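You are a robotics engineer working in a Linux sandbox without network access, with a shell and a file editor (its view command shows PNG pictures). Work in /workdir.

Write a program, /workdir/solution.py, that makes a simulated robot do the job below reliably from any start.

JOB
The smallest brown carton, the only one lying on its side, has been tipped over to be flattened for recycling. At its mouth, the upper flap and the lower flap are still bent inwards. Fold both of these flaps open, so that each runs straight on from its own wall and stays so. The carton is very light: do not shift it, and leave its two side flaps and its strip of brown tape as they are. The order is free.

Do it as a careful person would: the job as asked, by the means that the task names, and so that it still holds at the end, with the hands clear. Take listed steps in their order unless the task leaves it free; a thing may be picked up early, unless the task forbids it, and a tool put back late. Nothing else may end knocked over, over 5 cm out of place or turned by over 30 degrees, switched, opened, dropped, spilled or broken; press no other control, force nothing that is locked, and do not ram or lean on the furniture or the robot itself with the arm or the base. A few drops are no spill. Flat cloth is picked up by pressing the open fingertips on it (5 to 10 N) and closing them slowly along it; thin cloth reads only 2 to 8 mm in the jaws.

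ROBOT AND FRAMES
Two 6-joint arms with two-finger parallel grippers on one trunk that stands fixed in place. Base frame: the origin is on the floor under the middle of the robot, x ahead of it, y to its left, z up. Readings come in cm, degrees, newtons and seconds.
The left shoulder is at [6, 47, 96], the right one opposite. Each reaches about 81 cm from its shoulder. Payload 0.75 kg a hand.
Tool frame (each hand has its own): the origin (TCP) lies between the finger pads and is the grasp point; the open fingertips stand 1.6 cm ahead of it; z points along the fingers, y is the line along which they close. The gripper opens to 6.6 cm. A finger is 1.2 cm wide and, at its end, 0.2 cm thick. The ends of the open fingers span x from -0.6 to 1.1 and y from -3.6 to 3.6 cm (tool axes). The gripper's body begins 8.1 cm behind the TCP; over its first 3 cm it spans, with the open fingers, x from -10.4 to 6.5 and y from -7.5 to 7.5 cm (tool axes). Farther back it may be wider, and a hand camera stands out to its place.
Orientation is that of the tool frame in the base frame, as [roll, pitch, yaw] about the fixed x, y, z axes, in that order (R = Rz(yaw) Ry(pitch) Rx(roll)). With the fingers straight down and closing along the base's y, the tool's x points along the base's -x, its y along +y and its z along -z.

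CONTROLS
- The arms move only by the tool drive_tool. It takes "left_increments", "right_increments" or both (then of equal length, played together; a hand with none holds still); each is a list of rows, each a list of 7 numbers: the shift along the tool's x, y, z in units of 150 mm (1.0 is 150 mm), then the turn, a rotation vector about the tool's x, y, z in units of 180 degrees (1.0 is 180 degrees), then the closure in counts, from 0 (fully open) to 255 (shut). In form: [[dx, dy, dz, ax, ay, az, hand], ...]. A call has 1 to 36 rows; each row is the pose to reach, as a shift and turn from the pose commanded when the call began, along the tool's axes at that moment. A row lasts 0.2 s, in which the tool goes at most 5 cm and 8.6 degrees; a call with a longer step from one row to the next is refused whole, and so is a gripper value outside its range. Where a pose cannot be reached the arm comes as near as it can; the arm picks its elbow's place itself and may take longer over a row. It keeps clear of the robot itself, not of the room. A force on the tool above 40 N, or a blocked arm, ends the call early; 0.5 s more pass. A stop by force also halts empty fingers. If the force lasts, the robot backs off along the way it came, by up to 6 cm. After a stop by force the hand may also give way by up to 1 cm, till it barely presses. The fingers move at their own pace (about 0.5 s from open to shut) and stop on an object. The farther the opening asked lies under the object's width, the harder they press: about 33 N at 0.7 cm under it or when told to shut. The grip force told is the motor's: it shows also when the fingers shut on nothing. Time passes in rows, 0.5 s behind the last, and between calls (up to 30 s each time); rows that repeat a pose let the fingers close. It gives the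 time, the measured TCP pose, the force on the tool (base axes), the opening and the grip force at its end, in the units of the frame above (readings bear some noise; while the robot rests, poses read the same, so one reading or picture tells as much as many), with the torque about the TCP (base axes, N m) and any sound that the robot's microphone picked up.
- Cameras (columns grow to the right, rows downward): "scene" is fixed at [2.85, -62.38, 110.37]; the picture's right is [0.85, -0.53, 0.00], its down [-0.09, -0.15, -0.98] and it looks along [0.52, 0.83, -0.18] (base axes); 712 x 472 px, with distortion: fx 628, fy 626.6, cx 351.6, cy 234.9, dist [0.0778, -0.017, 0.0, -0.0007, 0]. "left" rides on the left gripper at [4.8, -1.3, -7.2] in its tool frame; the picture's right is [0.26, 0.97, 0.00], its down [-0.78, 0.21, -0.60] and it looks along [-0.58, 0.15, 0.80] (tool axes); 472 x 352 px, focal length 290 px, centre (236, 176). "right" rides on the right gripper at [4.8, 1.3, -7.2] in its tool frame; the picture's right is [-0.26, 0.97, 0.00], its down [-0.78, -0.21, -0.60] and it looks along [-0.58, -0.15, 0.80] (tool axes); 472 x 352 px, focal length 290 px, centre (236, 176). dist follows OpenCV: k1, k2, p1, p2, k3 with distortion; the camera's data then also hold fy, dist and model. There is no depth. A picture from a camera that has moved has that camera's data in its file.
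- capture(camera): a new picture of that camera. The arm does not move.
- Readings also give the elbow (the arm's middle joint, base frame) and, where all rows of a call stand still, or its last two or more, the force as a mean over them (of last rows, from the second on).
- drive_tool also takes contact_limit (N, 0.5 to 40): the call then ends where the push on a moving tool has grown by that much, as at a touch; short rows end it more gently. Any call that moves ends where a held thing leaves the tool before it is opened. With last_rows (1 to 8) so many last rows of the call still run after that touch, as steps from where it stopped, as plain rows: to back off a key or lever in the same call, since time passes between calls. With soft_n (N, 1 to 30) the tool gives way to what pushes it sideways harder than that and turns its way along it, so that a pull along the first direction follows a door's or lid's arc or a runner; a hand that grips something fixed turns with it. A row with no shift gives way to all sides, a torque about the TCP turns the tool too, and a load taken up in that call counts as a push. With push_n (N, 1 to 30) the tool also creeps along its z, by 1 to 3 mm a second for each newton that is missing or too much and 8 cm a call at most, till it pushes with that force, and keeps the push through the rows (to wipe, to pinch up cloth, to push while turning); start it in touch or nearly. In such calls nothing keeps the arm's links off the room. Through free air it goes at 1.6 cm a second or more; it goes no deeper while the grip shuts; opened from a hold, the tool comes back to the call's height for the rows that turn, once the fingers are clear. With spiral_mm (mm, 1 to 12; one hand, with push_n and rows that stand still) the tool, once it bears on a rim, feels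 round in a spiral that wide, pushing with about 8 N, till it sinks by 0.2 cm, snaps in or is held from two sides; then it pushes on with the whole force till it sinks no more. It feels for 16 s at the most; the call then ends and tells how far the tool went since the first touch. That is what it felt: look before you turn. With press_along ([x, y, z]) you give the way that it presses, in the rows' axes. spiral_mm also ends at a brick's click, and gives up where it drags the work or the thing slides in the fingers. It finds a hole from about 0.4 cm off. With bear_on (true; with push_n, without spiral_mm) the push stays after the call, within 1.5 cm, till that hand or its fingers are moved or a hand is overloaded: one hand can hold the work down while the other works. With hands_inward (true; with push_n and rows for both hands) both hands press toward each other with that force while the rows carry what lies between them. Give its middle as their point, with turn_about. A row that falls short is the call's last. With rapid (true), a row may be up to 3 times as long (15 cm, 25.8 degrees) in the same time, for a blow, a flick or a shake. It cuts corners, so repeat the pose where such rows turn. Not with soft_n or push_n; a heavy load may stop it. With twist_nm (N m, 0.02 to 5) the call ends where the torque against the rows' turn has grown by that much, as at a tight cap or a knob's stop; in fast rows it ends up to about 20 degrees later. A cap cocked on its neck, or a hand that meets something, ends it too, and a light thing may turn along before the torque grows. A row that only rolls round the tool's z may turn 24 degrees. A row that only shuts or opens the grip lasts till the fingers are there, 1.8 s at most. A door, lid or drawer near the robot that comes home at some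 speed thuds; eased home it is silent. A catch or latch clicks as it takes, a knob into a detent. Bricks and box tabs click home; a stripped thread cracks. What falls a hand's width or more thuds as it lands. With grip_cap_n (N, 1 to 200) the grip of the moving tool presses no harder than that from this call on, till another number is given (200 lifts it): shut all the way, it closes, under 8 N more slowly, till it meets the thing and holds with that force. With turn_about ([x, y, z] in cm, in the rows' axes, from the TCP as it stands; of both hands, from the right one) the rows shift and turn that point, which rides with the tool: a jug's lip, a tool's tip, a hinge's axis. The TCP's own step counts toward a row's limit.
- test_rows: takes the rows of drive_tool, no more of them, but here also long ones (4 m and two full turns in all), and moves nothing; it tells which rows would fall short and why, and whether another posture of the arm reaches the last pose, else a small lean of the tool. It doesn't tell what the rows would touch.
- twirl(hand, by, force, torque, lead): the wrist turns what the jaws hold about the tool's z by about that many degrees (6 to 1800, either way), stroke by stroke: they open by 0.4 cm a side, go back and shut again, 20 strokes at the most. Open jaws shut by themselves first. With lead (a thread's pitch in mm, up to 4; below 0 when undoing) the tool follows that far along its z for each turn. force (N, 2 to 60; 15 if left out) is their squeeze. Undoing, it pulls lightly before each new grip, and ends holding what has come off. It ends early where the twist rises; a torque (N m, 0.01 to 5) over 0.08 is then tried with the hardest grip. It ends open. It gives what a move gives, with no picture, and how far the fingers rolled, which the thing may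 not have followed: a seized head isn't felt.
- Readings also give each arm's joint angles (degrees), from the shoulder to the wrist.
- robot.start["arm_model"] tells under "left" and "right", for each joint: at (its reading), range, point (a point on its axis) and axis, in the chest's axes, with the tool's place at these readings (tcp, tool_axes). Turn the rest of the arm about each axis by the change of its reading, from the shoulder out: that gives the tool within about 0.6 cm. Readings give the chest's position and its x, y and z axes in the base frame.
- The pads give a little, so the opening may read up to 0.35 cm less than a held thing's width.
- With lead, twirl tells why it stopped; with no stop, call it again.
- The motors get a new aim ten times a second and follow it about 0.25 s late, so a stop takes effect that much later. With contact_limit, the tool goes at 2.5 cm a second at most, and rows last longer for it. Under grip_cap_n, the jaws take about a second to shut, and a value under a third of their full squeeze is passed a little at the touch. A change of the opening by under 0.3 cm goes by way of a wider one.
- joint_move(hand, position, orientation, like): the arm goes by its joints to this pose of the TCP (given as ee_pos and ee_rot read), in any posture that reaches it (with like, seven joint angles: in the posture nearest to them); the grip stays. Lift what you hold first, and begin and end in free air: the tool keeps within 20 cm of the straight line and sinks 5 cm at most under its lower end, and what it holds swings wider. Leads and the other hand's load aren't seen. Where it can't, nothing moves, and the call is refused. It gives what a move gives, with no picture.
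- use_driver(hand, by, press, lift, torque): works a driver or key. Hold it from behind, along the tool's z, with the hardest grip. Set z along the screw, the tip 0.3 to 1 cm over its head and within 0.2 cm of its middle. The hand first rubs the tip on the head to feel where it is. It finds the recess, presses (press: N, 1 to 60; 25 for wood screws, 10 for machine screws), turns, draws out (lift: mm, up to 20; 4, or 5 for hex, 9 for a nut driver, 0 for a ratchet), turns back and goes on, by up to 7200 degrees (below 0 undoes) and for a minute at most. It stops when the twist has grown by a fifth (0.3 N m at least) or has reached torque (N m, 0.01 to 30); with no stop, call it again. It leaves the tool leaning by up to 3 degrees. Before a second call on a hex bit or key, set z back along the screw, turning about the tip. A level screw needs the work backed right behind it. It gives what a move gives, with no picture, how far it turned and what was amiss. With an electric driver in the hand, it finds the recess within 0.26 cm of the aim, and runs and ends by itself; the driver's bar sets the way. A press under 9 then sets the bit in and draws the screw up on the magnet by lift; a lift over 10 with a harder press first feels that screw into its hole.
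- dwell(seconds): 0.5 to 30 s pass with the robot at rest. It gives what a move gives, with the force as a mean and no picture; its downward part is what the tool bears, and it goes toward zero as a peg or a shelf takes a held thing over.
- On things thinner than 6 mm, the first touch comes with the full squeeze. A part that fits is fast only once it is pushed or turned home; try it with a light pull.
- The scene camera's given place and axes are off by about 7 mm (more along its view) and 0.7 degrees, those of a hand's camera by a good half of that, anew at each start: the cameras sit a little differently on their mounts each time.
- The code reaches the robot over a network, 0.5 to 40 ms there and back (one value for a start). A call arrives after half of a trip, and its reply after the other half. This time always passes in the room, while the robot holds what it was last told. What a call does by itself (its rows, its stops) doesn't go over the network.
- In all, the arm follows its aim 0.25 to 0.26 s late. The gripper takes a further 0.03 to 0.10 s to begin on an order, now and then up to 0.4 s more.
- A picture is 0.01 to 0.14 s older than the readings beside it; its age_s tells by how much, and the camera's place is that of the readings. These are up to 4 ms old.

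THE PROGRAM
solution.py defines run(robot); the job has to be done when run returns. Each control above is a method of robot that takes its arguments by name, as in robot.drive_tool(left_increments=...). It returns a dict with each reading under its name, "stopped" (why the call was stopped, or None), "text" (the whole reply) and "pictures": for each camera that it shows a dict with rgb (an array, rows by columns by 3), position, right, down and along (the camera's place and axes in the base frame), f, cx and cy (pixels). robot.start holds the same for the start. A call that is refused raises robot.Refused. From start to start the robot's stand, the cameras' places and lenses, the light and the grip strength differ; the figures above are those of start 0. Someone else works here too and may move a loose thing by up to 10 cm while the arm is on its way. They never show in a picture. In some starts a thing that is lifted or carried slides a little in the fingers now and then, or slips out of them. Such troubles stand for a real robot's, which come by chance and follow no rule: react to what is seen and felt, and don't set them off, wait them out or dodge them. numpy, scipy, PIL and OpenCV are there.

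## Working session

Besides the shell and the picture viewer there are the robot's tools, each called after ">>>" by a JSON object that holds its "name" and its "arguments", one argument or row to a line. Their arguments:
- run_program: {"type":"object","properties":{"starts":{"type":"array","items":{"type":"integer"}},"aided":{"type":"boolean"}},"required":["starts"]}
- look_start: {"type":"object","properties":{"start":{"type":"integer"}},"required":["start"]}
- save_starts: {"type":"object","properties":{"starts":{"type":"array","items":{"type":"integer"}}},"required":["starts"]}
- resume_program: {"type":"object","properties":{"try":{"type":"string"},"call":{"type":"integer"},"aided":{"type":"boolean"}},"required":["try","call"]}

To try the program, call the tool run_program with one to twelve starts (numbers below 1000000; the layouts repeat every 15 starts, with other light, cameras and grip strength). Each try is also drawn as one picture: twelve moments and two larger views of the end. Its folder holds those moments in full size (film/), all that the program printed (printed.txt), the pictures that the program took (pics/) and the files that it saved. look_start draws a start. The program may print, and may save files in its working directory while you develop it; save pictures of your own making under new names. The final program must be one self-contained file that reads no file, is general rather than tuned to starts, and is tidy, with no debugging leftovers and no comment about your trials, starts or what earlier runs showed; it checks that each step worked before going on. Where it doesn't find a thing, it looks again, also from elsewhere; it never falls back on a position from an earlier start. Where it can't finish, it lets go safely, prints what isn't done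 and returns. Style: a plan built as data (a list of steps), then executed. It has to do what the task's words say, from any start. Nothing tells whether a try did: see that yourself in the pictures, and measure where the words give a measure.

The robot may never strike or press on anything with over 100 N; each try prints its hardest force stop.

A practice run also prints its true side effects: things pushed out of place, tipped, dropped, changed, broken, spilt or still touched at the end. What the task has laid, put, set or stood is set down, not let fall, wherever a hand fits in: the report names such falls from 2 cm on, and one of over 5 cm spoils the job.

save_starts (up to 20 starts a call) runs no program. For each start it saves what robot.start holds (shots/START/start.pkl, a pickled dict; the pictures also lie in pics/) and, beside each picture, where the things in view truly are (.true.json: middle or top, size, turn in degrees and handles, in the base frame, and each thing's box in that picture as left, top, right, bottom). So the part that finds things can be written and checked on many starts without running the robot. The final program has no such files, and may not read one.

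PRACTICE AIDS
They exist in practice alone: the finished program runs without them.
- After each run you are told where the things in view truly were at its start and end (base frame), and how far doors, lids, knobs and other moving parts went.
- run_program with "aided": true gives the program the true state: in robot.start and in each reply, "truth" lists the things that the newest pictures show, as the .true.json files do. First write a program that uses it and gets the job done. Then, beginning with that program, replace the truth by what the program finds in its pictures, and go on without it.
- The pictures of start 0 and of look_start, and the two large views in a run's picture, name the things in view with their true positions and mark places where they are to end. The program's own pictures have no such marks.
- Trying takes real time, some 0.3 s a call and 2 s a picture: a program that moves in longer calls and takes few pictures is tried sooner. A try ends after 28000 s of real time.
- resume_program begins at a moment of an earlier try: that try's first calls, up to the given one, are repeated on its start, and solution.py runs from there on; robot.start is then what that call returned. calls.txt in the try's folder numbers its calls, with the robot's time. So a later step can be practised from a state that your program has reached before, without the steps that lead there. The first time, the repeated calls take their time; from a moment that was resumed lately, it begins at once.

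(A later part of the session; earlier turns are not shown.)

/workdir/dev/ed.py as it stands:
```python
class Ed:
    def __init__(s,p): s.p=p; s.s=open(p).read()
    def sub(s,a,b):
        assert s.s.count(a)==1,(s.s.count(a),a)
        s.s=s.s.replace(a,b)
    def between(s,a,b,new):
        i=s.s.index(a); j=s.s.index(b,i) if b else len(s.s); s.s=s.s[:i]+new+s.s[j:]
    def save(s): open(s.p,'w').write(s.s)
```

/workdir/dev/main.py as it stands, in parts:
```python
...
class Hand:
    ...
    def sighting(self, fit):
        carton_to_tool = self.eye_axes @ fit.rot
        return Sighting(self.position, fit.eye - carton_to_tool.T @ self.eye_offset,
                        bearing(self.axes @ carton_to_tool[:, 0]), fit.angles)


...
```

```bash
cd /workdir; cmp solution.py dev/main.py && echo same; sed -n 385,410p solution.py; grep -n "Sighting\|sighting" solution.py; sed -n 505,720p solution.py
```

```text
same


@dataclass
class Sighting:
    """One view: the TCP as read, the TCP as seen in the carton's frame, and the carton's yaw and flaps."""
    read: np.ndarray
    seen: np.ndarray
    yaw: float
    angles: np.ndarray


def place_from(sightings):
    """The carton's place and the worst disagreement. The hands' positions count for more than their turns."""
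    read, seen = np.array([s.read for s in sightings]), np.array([s.seen for s in sightings])
    flat = np.array([1, 1j, 0])
    by_position = np.vdot((seen - seen.mean(0)) @ flat, (read - read.mean(0)) @ flat)
    by_turn = sum(cos(s.yaw) + 1j * sin(s.yaw) for s in sightings)
    yaw = np.angle(by_position + 60 * by_turn, deg=True)
    origins = read - seen @ turn("z", yaw).T
    return Place(origins.mean(0), yaw), np.linalg.norm(origins - origins.mean(0), axis=1).max()


# ---------------------------------------------------------------- the robot

class Hand:
    """One arm with its camera. It keeps the commanded pose, from which the rows of a move count."""
388:class Sighting:
396:def place_from(sightings):
398:    read, seen = np.array([s.read for s in sightings]), np.array([s.seen for s in sightings])
401:    by_turn = sum(cos(s.yaw) + 1j * sin(s.yaw) for s in sightings)
469:    def sighting(self, fit):
471:        return Sighting(self.position, fit.eye - carton_to_tool.T @ self.eye_offset,
553:                self.place, _ = place_from([hand.sighting(fit)])
569:        place, disagreement = place_from([hand.sighting(fit) for hand, fit in fits.items()])
596:        sighting = self.watcher.sighting(self.fit)
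597:        if np.linalg.norm(self.place.to_base(sighting.seen) - sighting.read) > 2.5:
    """What is known of the carton, and the actions and checks of which the plan is made."""

    def __init__(self, robot):
        self.robot = robot
        self.hands = {side: Hand(robot, side) for side in ("left", "right")}
        self.watcher, self.worker = self.hands.values()
        self.surveys = itertools.cycle(SURVEYS)
        self.place = None  # the carton in the base frame
        self.misses = {}  # how far a hand's fingertips truly are from where they are read
        self.anchor = None  # the watcher's fit at the time when the place was measured
        self.fit = None  # the watcher's newest fit
        self.angles = np.array(HALF_SHUT, float)
        self.goals = {LIFT_UPPER: FIRST_OVERBEND, EASE_UPPER: 0}
        self.press = FIRST_PRESS
        self.way_out = []  # the poses that take the fingers off the carton
        self.smoothed = self.inspected = False

    @property
    def miss(self):
        return self.misses.get(self.worker, np.zeros(3))

    def is_found(self):
        return self.place is not None

    def is_measured(self):
        return self.anchor is not None

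    def is_gauged(self):
        return self.worker in self.misses

    def is_open(self, flap):
        low, high = OPEN_RANGE[flap]
        return low <= self.angles[flap] <= high

    def is_smoothed(self):
        return self.smoothed

    def is_inspected(self):
        return self.inspected

    def find(self):
        """Looks over the bench from one pair of places after another."""
        for survey in itertools.islice(self.surveys, len(SURVEYS)):
            for side, eye, target in survey:
                self.hands[side].look_at(eye, target)
            found = [(fit, hand) for hand in self.hands.values() if (fit := hand.picture().search(self.angles))]
            if found:
                fit, hand = max(found, key=lambda each: each[0].quality)
                self.place, _ = place_from([hand.sighting(fit)])
                return
        raise Trouble("the carton is not in sight")

    def view(self, hand, place, eyes):
        """Fits the carton as a camera sees it from its place, or else from a little aside."""
        for aside in ((0, 0, 0), (-3, -3, 3), (-3, 3, -2)):
            hand.look_at(place.to_base(np.add(eyes[hand.side], aside)), place.to_base(MIDDLE))
            if fit := hand.picture().search(self.angles):
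                return fit
        raise Trouble("the carton is out of sight")

    def measure(self):
        """Fixes the carton's place from both sides, and leaves one camera watching it."""
        expected, self.place = self.place, None
        fits = {hand: self.view(hand, expected, EYE) for hand in self.hands.values()}
        place, disagreement = place_from([hand.sighting(fit) for hand, fit in fits.items()])
        if disagreement > 1.8:
            raise Trouble("the two views of the carton disagree")
        left, right = self.hands.values()
        self.watcher, self.worker = (left, right) if place.origin[1] < RIGHT_ARM_UP_TO else (right, left)
        self.place = place.allowing_for(self.miss)
        if np.linalg.norm(fits[self.watcher].eye - EYE[self.watcher.side]) > 8:
            raise Trouble("the cameras stand badly for where the carton lies now")
        self.anchor = self.fit = fits[self.watcher]
        self.angles = self.fit.angles

    def watch(self, leeway):
        """A new picture by the watcher; makes sure that the carton still lies where it was measured."""
        parts = [self.place.to_carton(self.worker.position + solid(part) @ self.worker.axes.T) for part in SHUT_HAND]
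        earlier = self.watcher.camera
        picture = self.watcher.picture([self.anchor.to_camera(part) for part in parts])
        self.anchor = self.anchor.carried(earlier, self.watcher.camera)  # the soft arm creeps even at rest
        fits = [picture.refine(replace(fit, angles=self.angles), (6, 4, 3), [UPPER]) for fit in (self.anchor, self.fit)]
        self.fit = max(fits, key=lambda fit: fit.quality)
        strayed = (self.fit.to_camera(MIDDLE) - self.anchor.to_camera(MIDDLE)) * [1, 1, 0.6]  # depth is less sure
        if np.linalg.norm(strayed) > leeway or self.fit.quality < 0.75 * self.anchor.quality:
            raise Trouble("the carton is no longer seen where it was measured")
        return picture

    def sight_fingertips(self, eyes):
        """Shows the fingertips to the watcher. Gives its line of sight and their miss across that line."""
        self.anchor = self.fit = self.view(self.watcher, self.place, eyes)
        sighting = self.watcher.sighting(self.fit)
        if np.linalg.norm(self.place.to_base(sighting.seen) - sighting.read) > 2.5:
            raise Trouble("the carton is no longer seen where it was measured")
        before = self.go_in(self.stand_off(), (self.place.to_base(SHOWN_AT), self.facing(SHOWN_DIP)))
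        hull = self.place.to_carton(self.worker.position + solid(SHUT_FINGERS) @ self.worker.axes.T)
        ray, misfit = self.watch(1.2).fingertips(self.anchor.to_camera(hull), before)
        self.let_go()
        if misfit > 0.6:
            raise Trouble("the fingertips do not show")
        sight = self.anchor.rot.T @ ray
        across = np.eye(3) - np.outer(sight, sight)
        return across, across @ (self.anchor.eye - hull[:4].mean(0))

    def gauge(self):
        """Finds from two sides where the fingertips truly are, since the soft arm's readings are off."""
        across, misses = zip(*[self.sight_fingertips(eyes) for eyes in (HIGH_EYE, EYE)])
        miss = np.linalg.solve(sum(across) + 0.02 * np.eye(3), sum(misses))
        if np.linalg.norm(miss) > 5:
            raise Trouble("the two views of the fingertips disagree")
        self.misses[self.worker] = miss
        self.place = self.place.allowing_for(miss)

    def follow(self, flap, low, high):
        """The flap's present angle, which has to lie between two bounds."""
        angle, strength = self.watch(2.0).flap_angle(self.fit, flap, low, high)
        if strength < GOOD_FLAP:
            raise Trouble("the flap is lost from sight")
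        self.angles = np.where(np.arange(4) == flap, angle, self.angles)
        return angle

    def pad(self, stroke):
        """Where the stroke's spot on the fingers is, in the carton's middle plane."""
        return self.place.to_carton(self.worker.position + self.worker.axes @ stroke.pad) * [1, 0, 1]

    def facing(self, dip):
        """The worker's axes at the mouth, turned to undo the fingers' sideways miss and to keep the wrist in reach."""
        shoulder = SHOULDER[self.worker.side]
        wrist = self.place.to_base((-FLAP / 2 - HAND_LENGTH, self.miss[1], 0))
        too_far = np.clip(np.linalg.norm(wrist[:2] - shoulder) - WRIST_REACH, 0, 6)
        return aim(dip, self.place.yaw - bearing((HAND_LENGTH, self.miss[1] + 1.2 * np.sign(shoulder[1]) * too_far)))

    def pose(self, stroke, point):
        """The tool's pose with the stroke's spot at a point, and the fingers dipping to suit the flap."""
        axes = self.facing(stroke.dip(point))
        return self.place.to_base(point) - axes @ stroke.pad, axes

    def stand_off(self, height=0):
        return self.place.to_base((STAND_OFF, 0, max(height, HEIGHT / 2))), self.facing(STAND_OFF_DIP)

    def go_in(self, stand_off, pose):
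        """Shuts the fingers before the mouth, checks on the carton and goes in. Gives the picture from before."""
        self.inspected = False
        self.worker.grip = SHUT
        self.worker.move([stand_off], 2.0)
        before = self.watch(1.2)
        self.way_out = [stand_off]
        self.worker.move([pose], 1.0)
        return before

    def enter(self, stroke):
        """Takes the fingers to where a stroke begins, and gives that point."""
        entry, from_above = stroke.entry(self.angles[stroke.flap]), stroke.tangent(0)[2] < 0
        self.go_in(self.stand_off(entry[2] + (6 if from_above else -1.5)), self.pose(stroke, entry))
        return entry

    def back_along_arc(self, stroke):
        """The way off a flap. It gives room to the edge as that springs back, which else shoves the carton."""
        angle = self.angles[stroke.flap]
        arc = np.array([flap_edge(stroke.flap, angle - stroke.sense * back) for back in range(0, 50, 7)])
        arc -= arc[0].copy()
        arc[:, 0] = np.minimum.accumulate(arc[:, 0]) - 0.3
        points = self.place.to_carton(self.worker.position) + arc
        return [(self.place.to_base(point), self.worker.axes) for point in points] + [self.stand_off(points[-1, 2])]

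    def let_go(self):
        way, self.way_out = self.way_out, []
        self.worker.move(way, 1.2)

    def back_out(self):
        """After a trouble the fingers come off the carton, and it has to be measured anew."""
        self.anchor, self.inspected = None, False
        self.let_go()

    def fold_lower(self):
        """Leads the flap down its arc by feel, since the hand hides it, until the bench stops the fingertips."""
        stroke, hand = LAY_LOWER, self.worker
        rest = self.follow(LOWER, *SWING[LOWER])
        arc = np.array([flap_edge(LOWER, angle) for angle in np.linspace(-5, rest, 12)] + [self.enter(stroke)])
        press, self.press = self.press, min(self.press + MORE_PRESS, stroke.most_lag)
        for _ in range(MOST_STEPS):
            height = self.pad(stroke)[2]
            if -hand.lag[2] > press or height < 0:
                break
            height -= 0.7 if height > 3.7 else 0.3
            self.watch(2.0)
            hand.reach(*self.pose(stroke, (np.interp(height, arc[:, 2], arc[:, 0]), 0, height)))
            self.way_out = [(hand.position + (0, 0, up), hand.axes) for up in (0, 3.5)] + [self.stand_off()]
        self.let_go()
        self.follow(LOWER, *SWING[LOWER])
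        self.smoothed = True

    def lead_upper(self, stroke, goal):
        """Leads the flap along its arc to an angle and lets it go along the same arc. Gives how far it got."""
        sense, hand = stroke.sense, self.worker
        angle = rest = farthest = self.angles[UPPER]
        edge = flap_edge(UPPER, rest)
        onto_edge = unit(edge - self.enter(stroke))
        for _ in range(MOST_STEPS):
            pad, touching = self.pad(stroke), sense * (farthest - rest) > 3.5
            if touching:
                way = stroke.tangent(angle)
                target = pad + np.clip(np.radians(abs(goal - angle)) * 5, 0.3, 0.8) * way
            else:
                way = onto_edge
                target = edge + ((pad - edge) @ way + 0.6) * way
            hand.reach(*self.pose(stroke, target))
            self.way_out = self.back_along_arc(stroke)
            if hand.lag[2] * np.sign(way[2]) > stroke.most_lag:
                break
            angle = self.follow(UPPER, angle - 25, angle + 45)
            farthest = max(farthest, angle, key=lambda each: sense * each)
            if (self.pad(stroke) - flap_edge(UPPER, angle)) @ way > 2.8 or sense * (farthest - angle) > 7:
                self.way_out = [self.stand_off(self.place.to_carton(hand.position)[2])]
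                raise Trouble("the flap is not on the fingers")
            if sense * (goal - angle) < 2:
```

```bash
cd /workdir; python3 - <<'E'
import sys; sys.path.insert(0,'dev')
from ed import Ed
e=Ed('dev/main.py')
e.sub('''and the carton's yaw and flaps."""
    read: np.ndarray
    seen: np.ndarray
    yaw: float
    angles: np.ndarray
''','''and the carton's yaw."""
    read: np.ndarray
    seen: np.ndarray
    yaw: float
''')
e.sub("carton_to_tool[:, 0]), fit.angles)","carton_to_tool[:, 0]))")
e.save()
E
cp dev/main.py dev/main_v5.py; cp dev/main.py solution.py; python3 -c "import solution; print(len(solution.PLAN))"
```

```text
7
```

>>> {"name": "run_program", "arguments": {
  "starts": [1020,2021,3022,4023,5024,6025,7026,8027,9028,10029]
}}

```text
start 1020: the program ran to its end; ended at 133 s after 181 calls; force stops 0; side effects: none; picture: runs/028_start1020/film.png
truly, at the start (base frame, cm): small carton top front flap middle [50.8, -4.6, 74.5], turned to 43.2 degrees (shut 90.0, open 0.0); small carton top back flap middle [51.3, -4.7, 89.1], turned to 56.5 degrees (shut 90.0, open 0.0); small carton top left flap middle [49.7, 3.0, 82.0], turned to -12.7 degrees (shut 90.0, open 0.0); small carton top right flap middle [49.5, -12.7, 82.0], turned to -19.6 degrees (shut 90.0, open 0.0); small carton end panel middle [59.5, -4.8, 92.0], turned to 0.0 degrees (shut 0.0, open 88.0); small carton tape middle [60.7, -4.8, 92.6], turned -91.0 degrees; small carton side panel middle [59.4, -11.7, 82.1], turned to -0.0 degrees (shut 0.0, open 88.0); small carton far side panel middle [59.7, 2.1, 82.1], turned to -0.0 degrees (shut 0.0, open 88.0); small carton tape length middle [64.1, -4.9, 92.2], turned to 23.3 degrees (shut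 0.0, open 165.0); small carton middle [59.6, -4.8, 72.2], turned -91.0 degrees
truly, at the end (base frame, cm): small carton top front flap middle [49.9, -4.7, 72.5], turned to 6.7 degrees (shut 90.0, open 0.0); small carton top back flap middle [49.9, -4.6, 91.9], turned to 0.6 degrees (shut 90.0, open 0.0); small carton top right flap middle [49.6, -12.7, 82.0], turned to -19.6 degrees (shut 90.0, open 0.0); small carton top left flap middle [49.8, 3.0, 82.0], turned to -12.7 degrees (shut 90.0, open 0.0); small carton side panel middle [59.5, -11.7, 82.1], turned to 0.0 degrees (shut 0.0, open 88.0); small carton far side panel middle [59.7, 2.1, 82.1], turned to -0.0 degrees (shut 0.0, open 88.0); small carton end panel middle [59.6, -4.8, 92.0], turned to 0.0 degrees (shut 0.0, open 88.0); small carton tape middle [60.8, -4.8, 92.6], turned -91.0 degrees; small carton tape length middle [64.2, -4.9, 92.2], turned to 23.1 degrees (shut 0.0, open 165.0); small carton bottom back flap middle [65.9, -4.9, 88.6], turned to 89.8 degrees (shut 90.0, open 0.0); small carton bottom left flap middle [66.4, -1.4, 82.1], turned to 90.0 degrees (shut 90.0, open 0.0); small carton middle [59.7, -4.8, 72.2], turned -91.0 degrees
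truly, parts that move: small carton top front flap turns from 90 (shut) to 0 (open) degrees: 43.2 at the start, 0.1 to 43.2 on the way, 6.7 at the end; small carton top back flap turns from 90 (shut) to 0 (open) degrees: 56.5 at the start, -31.1 to 56.6 on the way, 0.6 at the end; small carton top left flap turns from 90 (shut) to 0 (open) degrees: -12.7 at the start, -12.7 to -12.7 on the way, -12.7 at the end; small carton top right flap turns from 90 (shut) to 0 (open) degrees: -19.6 at the start, -19.6 to -19.6 on the way, -19.6 at the end; small carton end panel turns from 0 (shut) to 88 (open) degrees: 0 at the start, 0 to 0 on the way, 0 at the end; small carton side panel turns from 0 (shut) to 88 (open) degrees: -0 at the start, -0 to -0 on the way, 0 at the end; small carton far side panel turns from 0 (shut) to 88 (open) degrees: -0 at the start, -0 to -0 on the way, -0 at the end; small carton tape length turns from 0 (shut) to 165 (open) degrees: 23.3 at the start, 23.1 to 23.3 on the way, 23.1 at the end
Done: the upper flap is 1 and the lower flap 8 degrees off straight.

start 2021: the program ran to its end; ended at 134 s after 181 calls; force stops 0; side effects: none; picture: runs/028_start2021/film.png
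truly, at the start (base frame, cm): small carton top front flap middle [45.8, 0.4, 74.5], turned to 43.2 degrees (shut 90.0, open 0.0); small carton top back flap middle [46.3, 0.3, 89.1], turned to 56.5 degrees (shut 90.0, open 0.0); small carton top left flap middle [44.7, 8.0, 82.0], turned to -12.7 degrees (shut 90.0, open 0.0); small carton top right flap middle [44.5, -7.7, 82.0], turned to -19.6 degrees (shut 90.0, open 0.0); small carton end panel middle [54.5, 0.2, 92.0], turned to 0.0 degrees (shut 0.0, open 88.0); small carton far side panel middle [54.7, 7.1, 82.1], turned to -0.0 degrees (shut 0.0, open 88.0); small carton tape length middle [59.1, 0.1, 92.2], turned to 23.3 degrees (shut 0.0, open 165.0); small carton side panel middle [54.4, -6.7, 82.1], turned to -0.0 degrees (shut 0.0, open 88.0); small carton middle [54.6, 0.2, 72.2], turned -91.0 degrees; small carton bottom front flap middle [60.9, 0.1, 75.6], turned to 90.2 degrees (shut 90.0, open 0.0)
truly, at the end (base frame, cm): small carton top front flap middle [45.0, 0.1, 72.5], turned to 6.7 degrees (shut 90.0, open 0.0); small carton top back flap middle [44.9, 0.1, 91.9], turned to 0.1 degrees (shut 90.0, open 0.0); small carton top right flap middle [44.8, -7.9, 82.0], turned to -19.6 degrees (shut 90.0, open 0.0); small carton top left flap middle [44.7, 7.8, 82.0], turned to -12.7 degrees (shut 90.0, open 0.0); small carton side panel middle [54.7, -6.8, 82.1], turned to 0.0 degrees (shut 0.0, open 88.0); small carton far side panel middle [54.7, 7.0, 82.1], turned to -0.0 degrees (shut 0.0, open 88.0); small carton end panel middle [54.6, 0.1, 92.0], turned to 0.0 degrees (shut 0.0, open 88.0); small carton tape middle [55.9, 0.1, 92.6], turned -90.0 degrees; small carton tape length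 middle [59.2, 0.1, 92.2], turned to 23.1 degrees (shut 0.0, open 165.0); small carton bottom back flap middle [61.0, 0.1, 88.6], turned to 89.8 degrees (shut 90.0, open 0.0); small carton bottom left flap middle [61.4, 3.6, 82.1], turned to 90.0 degrees (shut 90.0, open 0.0); small carton middle [54.7, 0.1, 72.2], turned -90.0 degrees; small carton bottom front flap middle [61.0, 0.1, 75.6], turned to 90.2 degrees (shut 90.0, open 0.0)
truly, parts that move: small carton top front flap turns from 90 (shut) to 0 (open) degrees: 43.2 at the start, 0.2 to 43.2 on the way, 6.7 at the end; small carton top back flap turns from 90 (shut) to 0 (open) degrees: 56.5 at the start, -31.5 to 56.7 on the way, 0.1 at the end; small carton top left flap turns from 90 (shut) to 0 (open) degrees: -12.7 at the start, -12.7 to -12.7 on the way, -12.7 at the end; small carton top right flap turns from 90 (shut) to 0 (open) degrees: -19.6 at the start, -19.6 to -19.6 on the way, -19.6 at the end; small carton end panel turns from 0 (shut) to 88 (open) degrees: 0 at the start, 0 to 0 on the way, 0 at the end; small carton far side panel turns from 0 (shut) to 88 (open) degrees: -0 at the start, -0 to -0 on the way, -0 at the end; small carton tape length turns from 0 (shut) to 165 (open) degrees: 23.3 at the start, 23.1 to 23.3 on the way, 23.1 at the end; small carton side panel turns from 0 (shut) to 88 (open) degrees: -0 at the start, -0 to -0 on the way, 0 at the end
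Done: the upper flap is -2 and the lower flap 8 degrees off straight.

start 3022: the program ran to its end; ended at 133 s after 179 calls; force stops 0; side effects: none; picture: runs/028_start3022/film.png
truly, at the start (base frame, cm): small carton top front flap middle [45.8, -4.7, 74.5], turned to 43.2 degrees (shut 90.0, open 0.0); small carton top back flap middle [46.3, -4.7, 89.1], turned to 56.5 degrees (shut 90.0, open 0.0); small carton top left flap middle [44.7, 3.0, 82.0], turned to -12.7 degrees (shut 90.0, open 0.0); small carton end panel middle [54.5, -4.8, 92.0], turned to 0.0 degrees (shut 0.0, open 88.0); small carton far side panel middle [54.7, 2.1, 82.1], turned to -0.0 degrees (shut 0.0, open 88.0); small carton tape length middle [59.1, -4.9, 92.2], turned to 23.3 degrees (shut 0.0, open 165.0); small carton top right flap middle [44.5, -12.7, 82.0], turned to -19.6 degrees (shut 90.0, open 0.0); small carton side panel middle [54.4, -11.7, 82.1], turned to -0.0 degrees (shut 0.0, open 88.0); small carton middle [54.6, -4.8, 72.2], turned -91.0 degrees; small carton bottom front flap middle [60.9, -4.9, 75.6], turned to 90.2 degrees (shut 90.0, open 0.0)
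truly, at the end (base frame, cm): small carton top front flap middle [45.0, -4.3, 72.5], turned to 6.7 degrees (shut 90.0, open 0.0); small carton top back flap middle [44.9, -4.3, 91.8], turned to 2.5 degrees (shut 90.0, open 0.0); small carton top right flap middle [44.4, -12.3, 82.0], turned to -19.6 degrees (shut 90.0, open 0.0); small carton top left flap middle [44.9, 3.3, 82.0], turned to -12.7 degrees (shut 90.0, open 0.0); small carton side panel middle [54.4, -11.6, 82.1], turned to 0.0 degrees (shut 0.0, open 88.0); small carton end panel middle [54.6, -4.7, 92.0], turned to 0.0 degrees (shut 0.0, open 88.0); small carton far side panel middle [54.9, 2.2, 82.1], turned to -0.0 degrees (shut 0.0, open 88.0); small carton tape middle [55.8, -4.7, 92.6], turned -92.0 degrees; small carton tape length middle [59.2, -4.9, 92.2], turned to 23.1 degrees (shut 0.0, open 165.0); small carton bottom back flap middle [60.9, -4.9, 88.6], turned to 89.8 degrees (shut 90.0, open 0.0); small carton bottom left flap middle [61.4, -1.4, 82.1], turned to 90.0 degrees (shut 90.0, open 0.0); small carton middle [54.6, -4.7, 72.2], turned -92.0 degrees; small carton bottom front flap middle [60.9, -4.9, 75.6], turned to 90.2 degrees (shut 90.0, open 0.0)
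truly, parts that move: small carton top front flap turns from 90 (shut) to 0 (open) degrees: 43.2 at the start, 0.1 to 43.2 on the way, 6.7 at the end; small carton top back flap turns from 90 (shut) to 0 (open) degrees: 56.5 at the start, -30.1 to 56.6 on the way, 2.5 at the end; small carton top left flap turns from 90 (shut) to 0 (open) degrees: -12.7 at the start, -12.7 to -12.7 on the way, -12.7 at the end; small carton end panel turns from 0 (shut) to 88 (open) degrees: 0 at the start, 0 to 0 on the way, 0 at the end; small carton far side panel turns from 0 (shut) to 88 (open) degrees: -0 at the start, -0 to -0 on the way, -0 at the end; small carton tape length turns from 0 (shut) to 165 (open) degrees: 23.3 at the start, 23.1 to 23.3 on the way, 23.1 at the end; small carton top right flap turns from 90 (shut) to 0 (open) degrees: -19.6 at the start, -19.6 to -19.6 on the way, -19.6 at the end; small carton side panel turns from 0 (shut) to 88 (open) degrees: -0 at the start, -0 to -0 on the way, 0 at the end
Done: the upper flap is 3 and the lower flap 8 degrees off straight.

start 4023: the program ran to its end; ended at 139 s after 181 calls; force stops 0; side effects: none; picture: runs/028_start4023/film.png
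truly, at the start (base frame, cm): small carton top front flap middle [50.8, -4.7, 74.5], turned to 43.2 degrees (shut 90.0, open 0.0); small carton top back flap middle [51.3, -4.7, 89.1], turned to 56.5 degrees (shut 90.0, open 0.0); small carton top left flap middle [49.7, 3.0, 82.0], turned to -12.7 degrees (shut 90.0, open 0.0); small carton top right flap middle [49.5, -12.7, 82.0], turned to -19.6 degrees (shut 90.0, open 0.0); small carton end panel middle [59.5, -4.8, 92.0], turned to 0.0 degrees (shut 0.0, open 88.0); small carton tape middle [60.7, -4.8, 92.6], turned -91.0 degrees; small carton tape length middle [64.1, -4.9, 92.2], turned to 23.3 degrees (shut 0.0, open 165.0); small carton far side panel middle [59.7, 2.1, 82.1], turned to -0.0 degrees (shut 0.0, open 88.0); small carton side panel middle [59.4, -11.7, 82.1], turned to -0.0 degrees (shut 0.0, open 88.0)
truly, at the end (base frame, cm): small carton top front flap middle [50.0, -4.3, 72.5], turned to 6.7 degrees (shut 90.0, open 0.0); small carton top back flap middle [49.9, -4.3, 92.0], turned to -0.7 degrees (shut 90.0, open 0.0); small carton top right flap middle [49.5, -12.3, 82.0], turned to -19.6 degrees (shut 90.0, open 0.0); small carton top left flap middle [50.0, 3.3, 82.0], turned to -12.7 degrees (shut 90.0, open 0.0); small carton side panel middle [59.4, -11.6, 82.1], turned to 0.0 degrees (shut 0.0, open 88.0); small carton end panel middle [59.6, -4.7, 92.0], turned to 0.0 degrees (shut 0.0, open 88.0); small carton far side panel middle [59.9, 2.2, 82.1], turned to -0.0 degrees (shut 0.0, open 88.0); small carton tape middle [60.8, -4.7, 92.6], turned -92.0 degrees; small carton tape length middle [64.2, -4.9, 92.2], turned to 23.0 degrees (shut 0.0, open 165.0); small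 carton bottom back flap middle [66.0, -4.9, 88.6], turned to 89.8 degrees (shut 90.0, open 0.0); small carton bottom right flap middle [66.2, -8.4, 82.1], turned to 90.0 degrees (shut 90.0, open 0.0); small carton bottom left flap middle [66.5, -1.5, 82.1], turned to 90.0 degrees (shut 90.0, open 0.0); small carton middle [59.7, -4.7, 72.2], turned -92.0 degrees
truly, parts that move: small carton top front flap turns from 90 (shut) to 0 (open) degrees: 43.2 at the start, 0.1 to 43.2 on the way, 6.7 at the end; small carton top back flap turns from 90 (shut) to 0 (open) degrees: 56.5 at the start, -32.8 to 56.7 on the way, -0.7 at the end; small carton top left flap turns from 90 (shut) to 0 (open) degrees: -12.7 at the start, -12.7 to -12.7 on the way, -12.7 at the end; small carton top right flap turns from 90 (shut) to 0 (open) degrees: -19.6 at the start, -19.6 to -19.6 on the way, -19.6 at the end; small carton end panel turns from 0 (shut) to 88 (open) degrees: 0 at the start, 0 to 0 on the way, 0 at the end; small carton tape length turns from 0 (shut) to 165 (open) degrees: 23.3 at the start, 23 to 23.3 on the way, 23 at the end; small carton far side panel turns from 0 (shut) to 88 (open) degrees: -0 at the start, -0 to -0 on the way, -0 at the end; small carton side panel turns from 0 (shut) to 88 (open) degrees: -0 at the start, -0 to -0 on the way, 0 at the end
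Done: the upper flap is -2 and the lower flap 9 degrees off straight.

start 5024: the program ran to its end; ended at 139 s after 179 calls; force stops 0; side effects: none; picture: runs/028_start5024/film.png
truly, at the start (base frame, cm): small carton top front flap middle [45.8, 0.3, 74.5], turned to 43.2 degrees (shut 90.0, open 0.0); small carton top back flap middle [46.3, 0.3, 89.1], turned to 56.5 degrees (shut 90.0, open 0.0); small carton top right flap middle [44.5, -7.7, 82.0], turned to -19.6 degrees (shut 90.0, open 0.0); small carton top left flap middle [44.7, 8.0, 82.0], turned to -12.7 degrees (shut 90.0, open 0.0); small carton end panel middle [54.5, 0.2, 92.0], turned to 0.0 degrees (shut 0.0, open 88.0); small carton far side panel middle [54.7, 7.1, 82.1], turned to -0.0 degrees (shut 0.0, open 88.0); small carton side panel middle [54.4, -6.7, 82.1], turned to -0.0 degrees (shut 0.0, open 88.0); small carton middle [54.6, 0.2, 72.2], turned -91.0 degrees
truly, at the end (base frame, cm): small carton top front flap middle [45.0, 0.3, 72.5], turned to 6.7 degrees (shut 90.0, open 0.0); small carton top back flap middle [44.9, 0.3, 92.0], turned to -0.8 degrees (shut 90.0, open 0.0); small carton top right flap middle [44.7, -7.8, 82.0], turned to -19.6 degrees (shut 90.0, open 0.0); small carton top left flap middle [44.8, 7.9, 82.0], turned to -12.7 degrees (shut 90.0, open 0.0); small carton side panel middle [54.6, -6.7, 82.1], turned to 0.0 degrees (shut 0.0, open 88.0); small carton far side panel middle [54.7, 7.1, 82.1], turned to -0.0 degrees (shut 0.0, open 88.0); small carton end panel middle [54.6, 0.2, 92.0], turned to 0.0 degrees (shut 0.0, open 88.0); small carton tape middle [55.8, 0.1, 92.6], turned -90.0 degrees; small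 carton tape length middle [59.2, 0.1, 92.2], turned to 23.1 degrees (shut 0.0, open 165.0); small carton bottom back flap middle [61.0, 0.1, 88.6], turned to 89.8 degrees (shut 90.0, open 0.0); small carton bottom right flap middle [61.3, -3.4, 82.1], turned to 90.0 degrees (shut 90.0, open 0.0); small carton bottom left flap middle [61.4, 3.6, 82.1], turned to 90.0 degrees (shut 90.0, open 0.0); small carton middle [54.7, 0.2, 72.2], turned -91.0 degrees; small carton bottom front flap middle [61.0, 0.1, 75.6], turned to 90.2 degrees (shut 90.0, open 0.0)
truly, parts that move: small carton top front flap turns from 90 (shut) to 0 (open) degrees: 43.2 at the start, 0.1 to 43.2 on the way, 6.7 at the end; small carton top back flap turns from 90 (shut) to 0 (open) degrees: 56.5 at the start, -32.9 to 56.6 on the way, -0.8 at the end; small carton top right flap turns from 90 (shut) to 0 (open) degrees: -19.6 at the start, -19.6 to -19.6 on the way, -19.6 at the end; small carton top left flap turns from 90 (shut) to 0 (open) degrees: -12.7 at the start, -12.7 to -12.7 on the way, -12.7 at the end; small carton end panel turns from 0 (shut) to 88 (open) degrees: 0 at the start, 0 to 0 on the way, 0 at the end; small carton far side panel turns from 0 (shut) to 88 (open) degrees: -0 at the start, -0 to -0 on the way, -0 at the end; small carton side panel turns from 0 (shut) to 88 (open) degrees: -0 at the start, -0 to -0 on the way, 0 at the end; small carton tape length turns from 0 (shut) to 165 (open) degrees: 23.3 at the start, 23.1 to 23.3 on the way, 23.1 at the end
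Done: the upper flap is -2 and the lower flap 10 degrees off straight.

start 6025: the program ran to its end; ended at 134 s after 179 calls; force stops 0; side effects: none; picture: runs/028_start6025/film.png
truly, at the start (base frame, cm): small carton top front flap middle [45.8, -4.6, 74.5], turned to 43.2 degrees (shut 90.0, open 0.0); small carton top back flap middle [46.3, -4.7, 89.1], turned to 56.5 degrees (shut 90.0, open 0.0); small carton top left flap middle [44.7, 3.0, 82.0], turned to -12.7 degrees (shut 90.0, open 0.0); small carton top right flap middle [44.5, -12.7, 82.0], turned to -19.6 degrees (shut 90.0, open 0.0); small carton end panel middle [54.5, -4.8, 92.0], turned to 0.0 degrees (shut 0.0, open 88.0); small carton far side panel middle [54.7, 2.1, 82.1], turned to -0.0 degrees (shut 0.0, open 88.0); small carton side panel middle [54.4, -11.7, 82.1], turned to -0.0 degrees (shut 0.0, open 88.0); small carton tape length middle [59.1, -4.9, 92.2], turned to 23.3 degrees (shut 0.0, open 165.0); small carton middle [54.6, -4.8, 72.2], turned -91.0 degrees
truly, at the end (base frame, cm): small carton top front flap middle [45.0, -4.7, 72.5], turned to 6.7 degrees (shut 90.0, open 0.0); small carton top back flap middle [44.9, -4.7, 92.0], turned to -1.1 degrees (shut 90.0, open 0.0); small carton top right flap middle [44.7, -12.8, 82.0], turned to -19.6 degrees (shut 90.0, open 0.0); small carton top left flap middle [44.7, 2.9, 82.0], turned to -12.7 degrees (shut 90.0, open 0.0); small carton side panel middle [54.6, -11.7, 82.1], turned to 0.0 degrees (shut 0.0, open 88.0); small carton far side panel middle [54.7, 2.1, 82.1], turned to -0.0 degrees (shut 0.0, open 88.0); small carton end panel middle [54.6, -4.8, 92.0], turned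 to 0.0 degrees (shut 0.0, open 88.0); small carton tape middle [55.8, -4.8, 92.6], turned -90.0 degrees; small carton tape length middle [59.2, -4.9, 92.2], turned to 23.1 degrees (shut 0.0, open 165.0); small carton bottom back flap middle [61.0, -4.9, 88.6], turned to 89.8 degrees (shut 90.0, open 0.0); small carton bottom left flap middle [61.3, -1.4, 82.1], turned to 90.0 degrees (shut 90.0, open 0.0); small carton middle [54.7, -4.8, 72.2], turned -91.0 degrees; small carton bottom front flap middle [61.0, -4.9, 75.6], turned to 90.2 degrees (shut 90.0, open 0.0)
truly, parts that move: small carton top front flap turns from 90 (shut) to 0 (open) degrees: 43.2 at the start, 0.1 to 43.2 on the way, 6.7 at the end; small carton top back flap turns from 90 (shut) to 0 (open) degrees: 56.5 at the start, -33.4 to 56.6 on the way, -1.1 at the end; small carton top left flap turns from 90 (shut) to 0 (open) degrees: -12.7 at the start, -12.7 to -12.7 on the way, -12.7 at the end; small carton top right flap turns from 90 (shut) to 0 (open) degrees: -19.6 at the start, -19.6 to -19.6 on the way, -19.6 at the end; small carton end panel turns from 0 (shut) to 88 (open) degrees: 0 at the start, 0 to 0 on the way, 0 at the end; small carton far side panel turns from 0 (shut) to 88 (open) degrees: -0 at the start, -0 to -0 on the way, -0 at the end; small carton side panel turns from 0 (shut) to 88 (open) degrees: -0 at the start, -0 to -0 on the way, 0 at the end; small carton tape length turns from 0 (shut) to 165 (open) degrees: 23.3 at the start, 23.1 to 23.3 on the way, 23.1 at the end
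Done: the upper flap is -2 and the lower flap 9 degrees off straight.

start 7026: the program ran to its end; ended at 138 s after 175 calls; force stops 0; side effects: none; picture: runs/028_start7026/film.png
truly, at the start (base frame, cm): small carton top front flap middle [50.8, -4.6, 74.5], turned to 43.2 degrees (shut 90.0, open 0.0); small carton top back flap middle [51.3, -4.7, 89.1], turned to 56.5 degrees (shut 90.0, open 0.0); small carton top left flap middle [49.7, 3.0, 82.0], turned to -12.7 degrees (shut 90.0, open 0.0); small carton top right flap middle [49.5, -12.7, 82.0], turned to -19.6 degrees (shut 90.0, open 0.0); small carton end panel middle [59.5, -4.8, 92.0], turned to 0.0 degrees (shut 0.0, open 88.0); small carton tape middle [60.7, -4.8, 92.6], turned -91.0 degrees; small carton far side panel middle [59.7, 2.1, 82.1], turned to -0.0 degrees (shut 0.0, open 88.0); small carton tape length middle [64.1, -4.9, 92.2], turned to 23.3 degrees (shut 0.0, open 165.0); small carton side panel middle [59.4, -11.7, 82.1], turned to -0.0 degrees (shut 0.0, open 88.0); small carton middle [59.6, -4.8, 72.2], turned -91.0 degrees
truly, at the end (base frame, cm): small carton top front flap middle [49.9, -4.8, 72.5], turned to 6.7 degrees (shut 90.0, open 0.0); small carton top back flap middle [49.9, -4.8, 91.9], turned to 1.2 degrees (shut 90.0, open 0.0); small carton top right flap middle [49.7, -12.8, 82.0], turned to -19.6 degrees (shut 90.0, open 0.0); small carton top left flap middle [49.7, 2.9, 82.0], turned to -12.7 degrees (shut 90.0, open 0.0); small carton side panel middle [59.6, -11.8, 82.1], turned to 0.0 degrees (shut 0.0, open 88.0); small carton end panel middle [59.6, -4.9, 92.0], turned to 0.0 degrees (shut 0.0, open 88.0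); small carton far side panel middle [59.7, 2.0, 82.1], turned to -0.0 degrees (shut 0.0, open 88.0); small carton tape middle [60.8, -4.9, 92.6], turned -90.0 degrees; small carton tape length middle [64.2, -4.9, 92.2], turned to 23.1 degrees (shut 0.0, open 165.0); small carton bottom back flap middle [65.9, -4.9, 88.6], turned to 89.8 degrees (shut 90.0, open 0.0); small carton middle [59.6, -4.9, 72.2], turned -90.0 degrees; small carton bottom left flap middle [66.3, -1.4, 82.1], turned to 90.0 degrees (shut 90.0, open 0.0)
truly, parts that move: small carton top front flap turns from 90 (shut) to 0 (open) degrees: 43.2 at the start, 0.2 to 43.2 on the way, 6.7 at the end; small carton top back flap turns from 90 (shut) to 0 (open) degrees: 56.5 at the start, -30.9 to 56.6 on the way, 1.2 at the end; small carton top left flap turns from 90 (shut) to 0 (open) degrees: -12.7 at the start, -12.7 to -12.7 on the way, -12.7 at the end; small carton top right flap turns from 90 (shut) to 0 (open) degrees: -19.6 at the start, -19.6 to -19.6 on the way, -19.6 at the end; small carton end panel turns from 0 (shut) to 88 (open) degrees: 0 at the start, 0 to 0 on the way, 0 at the end; small carton far side panel turns from 0 (shut) to 88 (open) degrees: -0 at the start, -0 to -0 on the way, -0 at the end; small carton tape length turns from 0 (shut) to 165 (open) degrees: 23.3 at the start, 23.1 to 23.3 on the way, 23.1 at the end; small carton side panel turns from 0 (shut) to 88 (open) degrees: -0 at the start, -0 to -0 on the way, 0 at the end
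Done: the upper flap is 0 and the lower flap 9 degrees off straight.

start 8027: the program ran to its end; ended at 134 s after 183 calls; force stops 0; side effects: none; picture: runs/028_start8027/film.png
truly, at the start (base frame, cm): small carton top front flap middle [45.8, 0.3, 74.5], turned to 43.2 degrees (shut 90.0, open 0.0); small carton top back flap middle [46.3, 0.3, 89.1], turned to 56.5 degrees (shut 90.0, open 0.0); small carton top right flap middle [44.5, -7.7, 82.0], turned to -19.6 degrees (shut 90.0, open 0.0); small carton top left flap middle [44.7, 8.0, 82.0], turned to -12.7 degrees (shut 90.0, open 0.0); small carton end panel middle [54.5, 0.2, 92.0], turned to 0.0 degrees (shut 0.0, open 88.0); small carton tape middle [55.7, 0.2, 92.6], turned -91.0 degrees; small carton side panel middle [54.4, -6.7, 82.1], turned to -0.0 degrees (shut 0.0, open 88.0); small carton tape length middle [59.1, 0.1, 92.2], turned to 23.3 degrees (shut 0.0, open 165.0); small carton far side panel middle [54.7, 7.1, 82.1], turned to -0.0 degrees (shut 0.0, open 88.0); small carton middle [54.6, 0.2, 72.2], turned -91.0 degrees; small carton bottom front flap middle [60.9, 0.1, 75.6], turned to 90.2 degrees (shut 90.0, open 0.0)
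truly, at the end (base frame, cm): small carton top front flap middle [44.9, 0.3, 72.5], turned to 6.7 degrees (shut 90.0, open 0.0); small carton top back flap middle [44.8, 0.3, 92.0], turned to -1.8 degrees (shut 90.0, open 0.0); small carton top right flap middle [44.7, -7.8, 82.0], turned to -19.6 degrees (shut 90.0, open 0.0); small carton top left flap middle [44.7, 7.9, 82.0], turned to -12.7 degrees (shut 90.0, open 0.0); small carton side panel middle [54.5, -6.7, 82.1], turned to 0.0 degrees (shut 0.0, open 88.0); small carton far side panel middle [54.7, 7.1, 82.1], turned to -0.0 degrees (shut 0.0, open 88.0); small carton end panel middle [54.6, 0.2, 92.0], turned to 0.0 degrees (shut 0.0, open 88.0); small carton tape middle [55.8, 0.1, 92.6], turned -90.0 degrees; small carton tape length middle [59.2, 0.1, 92.2], turned to 23.1 degrees (shut 0.0, open 165.0); small carton bottom back flap middle [60.9, 0.1, 88.6], turned to 89.8 degrees (shut 90.0, open 0.0); small carton bottom left flap middle [61.3, 3.6, 82.1], turned to 90.0 degrees (shut 90.0, open 0.0); small carton bottom right flap middle [61.2, -3.4, 82.1], turned to 90.0 degrees (shut 90.0, open 0.0); small carton middle [54.6, 0.2, 72.2], turned -91.0 degrees; small carton bottom front flap middle [60.9, 0.1, 75.6], turned to 90.2 degrees (shut 90.0, open 0.0)
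truly, parts that move: small carton top front flap turns from 90 (shut) to 0 (open) degrees: 43.2 at the start, 0.1 to 43.2 on the way, 6.7 at the end; small carton top back flap turns from 90 (shut) to 0 (open) degrees: 56.5 at the start, -33.8 to 56.6 on the way, -1.8 at the end; small carton top right flap turns from 90 (shut) to 0 (open) degrees: -19.6 at the start, -19.6 to -19.6 on the way, -19.6 at the end; small carton top left flap turns from 90 (shut) to 0 (open) degrees: -12.7 at the start, -12.7 to -12.7 on the way, -12.7 at the end; small carton end panel turns from 0 (shut) to 88 (open) degrees: 0 at the start, 0 to 0 on the way, 0 at the end; small carton side panel turns from 0 (shut) to 88 (open) degrees: -0 at the start, -0 to -0 on the way, 0 at the end; small carton tape length turns from 0 (shut) to 165 (open) degrees: 23.3 at the start, 23.1 to 23.3 on the way, 23.1 at the end; small carton far side panel turns from 0 (shut) to 88 (open) degrees: -0 at the start, -0 to -0 on the way, -0 at the end
Done: the upper flap is -3 and the lower flap 9 degrees off straight.

start 9028: the program ran to its end; ended at 133 s after 177 calls; force stops 0; side effects: none; picture: runs/028_start9028/film.png
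truly, at the start (base frame, cm): small carton top front flap middle [45.8, 0.4, 74.5], turned to 43.2 degrees (shut 90.0, open 0.0); small carton top back flap middle [46.3, 0.3, 89.1], turned to 56.5 degrees (shut 90.0, open 0.0); small carton top right flap middle [44.5, -7.7, 82.0], turned to -19.6 degrees (shut 90.0, open 0.0); small carton end panel middle [54.5, 0.2, 92.0], turned to 0.0 degrees (shut 0.0, open 88.0); small carton tape middle [55.7, 0.2, 92.6], turned -91.0 degrees; small carton top left flap middle [44.7, 8.0, 82.0], turned to -12.7 degrees (shut 90.0, open 0.0); small carton side panel middle [54.4, -6.7, 82.1], turned to -0.0 degrees (shut 0.0, open 88.0); small carton tape length middle [59.1, 0.1, 92.2], turned to 23.3 degrees (shut 0.0, open 165.0); small carton far side panel middle [54.7, 7.1, 82.1], turned to -0.0 degrees (shut 0.0, open 88.0); small carton middle [54.6, 0.2, 72.2], turned -91.0 degrees; small carton bottom front flap middle [60.9, 0.1, 75.6], turned to 90.2 degrees (shut 90.0, open 0.0)
truly, at the end (base frame, cm): small carton top front flap middle [45.0, 0.0, 72.5], turned to 6.7 degrees (shut 90.0, open 0.0); small carton top back flap middle [44.9, 0.0, 91.8], turned to 1.6 degrees (shut 90.0, open 0.0); small carton top right flap middle [44.8, -8.0, 82.0], turned to -19.6 degrees (shut 90.0, open 0.0); small carton top left flap middle [44.6, 7.7, 82.0], turned to -12.7 degrees (shut 90.0, open 0.0); small carton side panel middle [54.7, -6.8, 82.1], turned to 0.0 degrees (shut 0.0, open 88.0); small carton far side panel middle [54.6, 7.0, 82.1], turned to -0.0 degrees (shut 0.0, open 88.0); small carton end panel middle [54.6, 0.1, 92.0], turned to 0.0 degrees (shut 0.0, open 88.0); small carton tape middle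 [55.9, 0.1, 92.6], turned -89.0 degrees; small carton tape length middle [59.2, 0.1, 92.2], turned to 23.1 degrees (shut 0.0, open 165.0); small carton bottom back flap middle [61.0, 0.1, 88.6], turned to 89.8 degrees (shut 90.0, open 0.0); small carton bottom left flap middle [61.3, 3.6, 82.1], turned to 90.0 degrees (shut 90.0, open 0.0); small carton middle [54.7, 0.1, 72.2], turned -90.0 degrees; small carton bottom front flap middle [61.0, 0.1, 75.6], turned to 90.2 degrees (shut 90.0, open 0.0)
truly, parts that move: small carton top front flap turns from 90 (shut) to 0 (open) degrees: 43.2 at the start, 0.1 to 43.2 on the way, 6.7 at the end; small carton top back flap turns from 90 (shut) to 0 (open) degrees: 56.5 at the start, -30.6 to 56.6 on the way, 1.6 at the end; small carton top right flap turns from 90 (shut) to 0 (open) degrees: -19.6 at the start, -19.6 to -19.6 on the way, -19.6 at the end; small carton end panel turns from 0 (shut) to 88 (open) degrees: 0 at the start, 0 to 0 on the way, 0 at the end; small carton top left flap turns from 90 (shut) to 0 (open) degrees: -12.7 at the start, -12.7 to -12.7 on the way, -12.7 at the end; small carton side panel turns from 0 (shut) to 88 (open) degrees: -0 at the start, -0 to -0 on the way, 0 at the end; small carton tape length turns from 0 (shut) to 165 (open) degrees: 23.3 at the start, 23.1 to 23.3 on the way, 23.1 at the end; small carton far side panel turns from 0 (shut) to 88 (open) degrees: -0 at the start, -0 to -0 on the way, -0 at the end
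Done: the upper flap is 1 and the lower flap 9 degrees off straight.

start 10029: the program ran to its end; ended at 137 s after 179 calls; force stops 0; side effects: none; picture: runs/028_start10029/film.png
truly, at the start (base frame, cm): small carton top front flap middle [50.8, -4.7, 74.5], turned to 43.2 degrees (shut 90.0, open 0.0); small carton top back flap middle [51.3, -4.7, 89.1], turned to 56.5 degrees (shut 90.0, open 0.0); small carton top left flap middle [49.7, 3.0, 82.0], turned to -12.7 degrees (shut 90.0, open 0.0); small carton top right flap middle [49.5, -12.7, 82.0], turned to -19.6 degrees (shut 90.0, open 0.0); small carton end panel middle [59.5, -4.8, 92.0], turned to 0.0 degrees (shut 0.0, open 88.0); small carton tape middle [60.7, -4.8, 92.6], turned -91.0 degrees; small carton far side panel middle [59.7, 2.1, 82.1], turned to -0.0 degrees (shut 0.0, open 88.0); small carton tape length middle [64.1, -4.9, 92.2], turned to 23.3 degrees (shut 0.0, open 165.0); small carton side panel middle [59.4, -11.7, 82.1], turned to -0.0 degrees (shut 0.0, open 88.0); small carton bottom left flap middle [66.3, -1.4, 82.1], turned to 90.0 degrees (shut 90.0, open 0.0); small carton bottom right flap middle [66.2, -8.4, 82.1], turned to 90.0 degrees (shut 90.0, open 0.0); small carton middle [59.6, -4.8, 72.2], turned -91.0 degrees; small carton bottom front flap middle [65.9, -4.9, 75.6], turned to 90.2 degrees (shut 90.0, open 0.0)
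truly, at the end (base frame, cm): small carton top front flap middle [50.0, -4.7, 72.5], turned to 6.7 degrees (shut 90.0, open 0.0); small carton top back flap middle [49.9, -4.7, 91.9], turned to 0.9 degrees (shut 90.0, open 0.0); small carton top right flap middle [49.7, -12.8, 82.0], turned to -19.6 degrees (shut 90.0, open 0.0); small carton top left flap middle [49.8, 2.9, 82.0], turned to -12.7 degrees (shut 90.0, open 0.0); small carton side panel middle [59.6, -11.8, 82.1], turned to 0.0 degrees (shut 0.0, open 88.0); small carton far side panel middle [59.8, 2.0, 82.1], turned to -0.0 degrees (shut 0.0, open 88.0); small carton end panel middle [59.7, -4.9, 92.0], turned to 0.0 degrees (shut 0.0, open 88.0); small carton tape middle [60.9, -4.9, 92.6], turned -90.0 degrees; small carton tape length middle [64.3, -4.9, 92.2], turned to 23.1 degrees (shut 0.0, open 165.0); small carton bottom back flap middle [66.0, -4.9, 88.6], turned to 89.8 degrees (shut 90.0, open 0.0); small carton bottom left flap middle [66.4, -1.4, 82.1], turned to 90.0 degrees (shut 90.0, open 0.0); small carton middle [59.7, -4.9, 72.2], turned -91.0 degrees; small carton bottom front flap middle [66.0, -4.9, 75.6], turned to 90.2 degrees (shut 90.0, open 0.0)
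truly, parts that move: small carton top front flap turns from 90 (shut) to 0 (open) degrees: 43.2 at the start, 0.1 to 43.2 on the way, 6.7 at the end; small carton top back flap turns from 90 (shut) to 0 (open) degrees: 56.5 at the start, -31.3 to 56.6 on the way, 0.9 at the end; small carton top left flap turns from 90 (shut) to 0 (open) degrees: -12.7 at the start, -12.7 to -12.7 on the way, -12.7 at the end; small carton top right flap turns from 90 (shut) to 0 (open) degrees: -19.6 at the start, -19.6 to -19.6 on the way, -19.6 at the end; small carton end panel turns from 0 (shut) to 88 (open) degrees: 0 at the start, 0 to 0 on the way, 0 at the end; small carton far side panel turns from 0 (shut) to 88 (open) degrees: -0 at the start, -0 to -0 on the way, -0 at the end; small carton tape length turns from 0 (shut) to 165 (open) degrees: 23.3 at the start, 23.1 to 23.3 on the way, 23.1 at the end; small carton side panel turns from 0 (shut) to 88 (open) degrees: -0 at the start, -0 to -0 on the way, 0 at the end
Done: the upper flap is -1 and the lower flap 9 degrees off straight.
```

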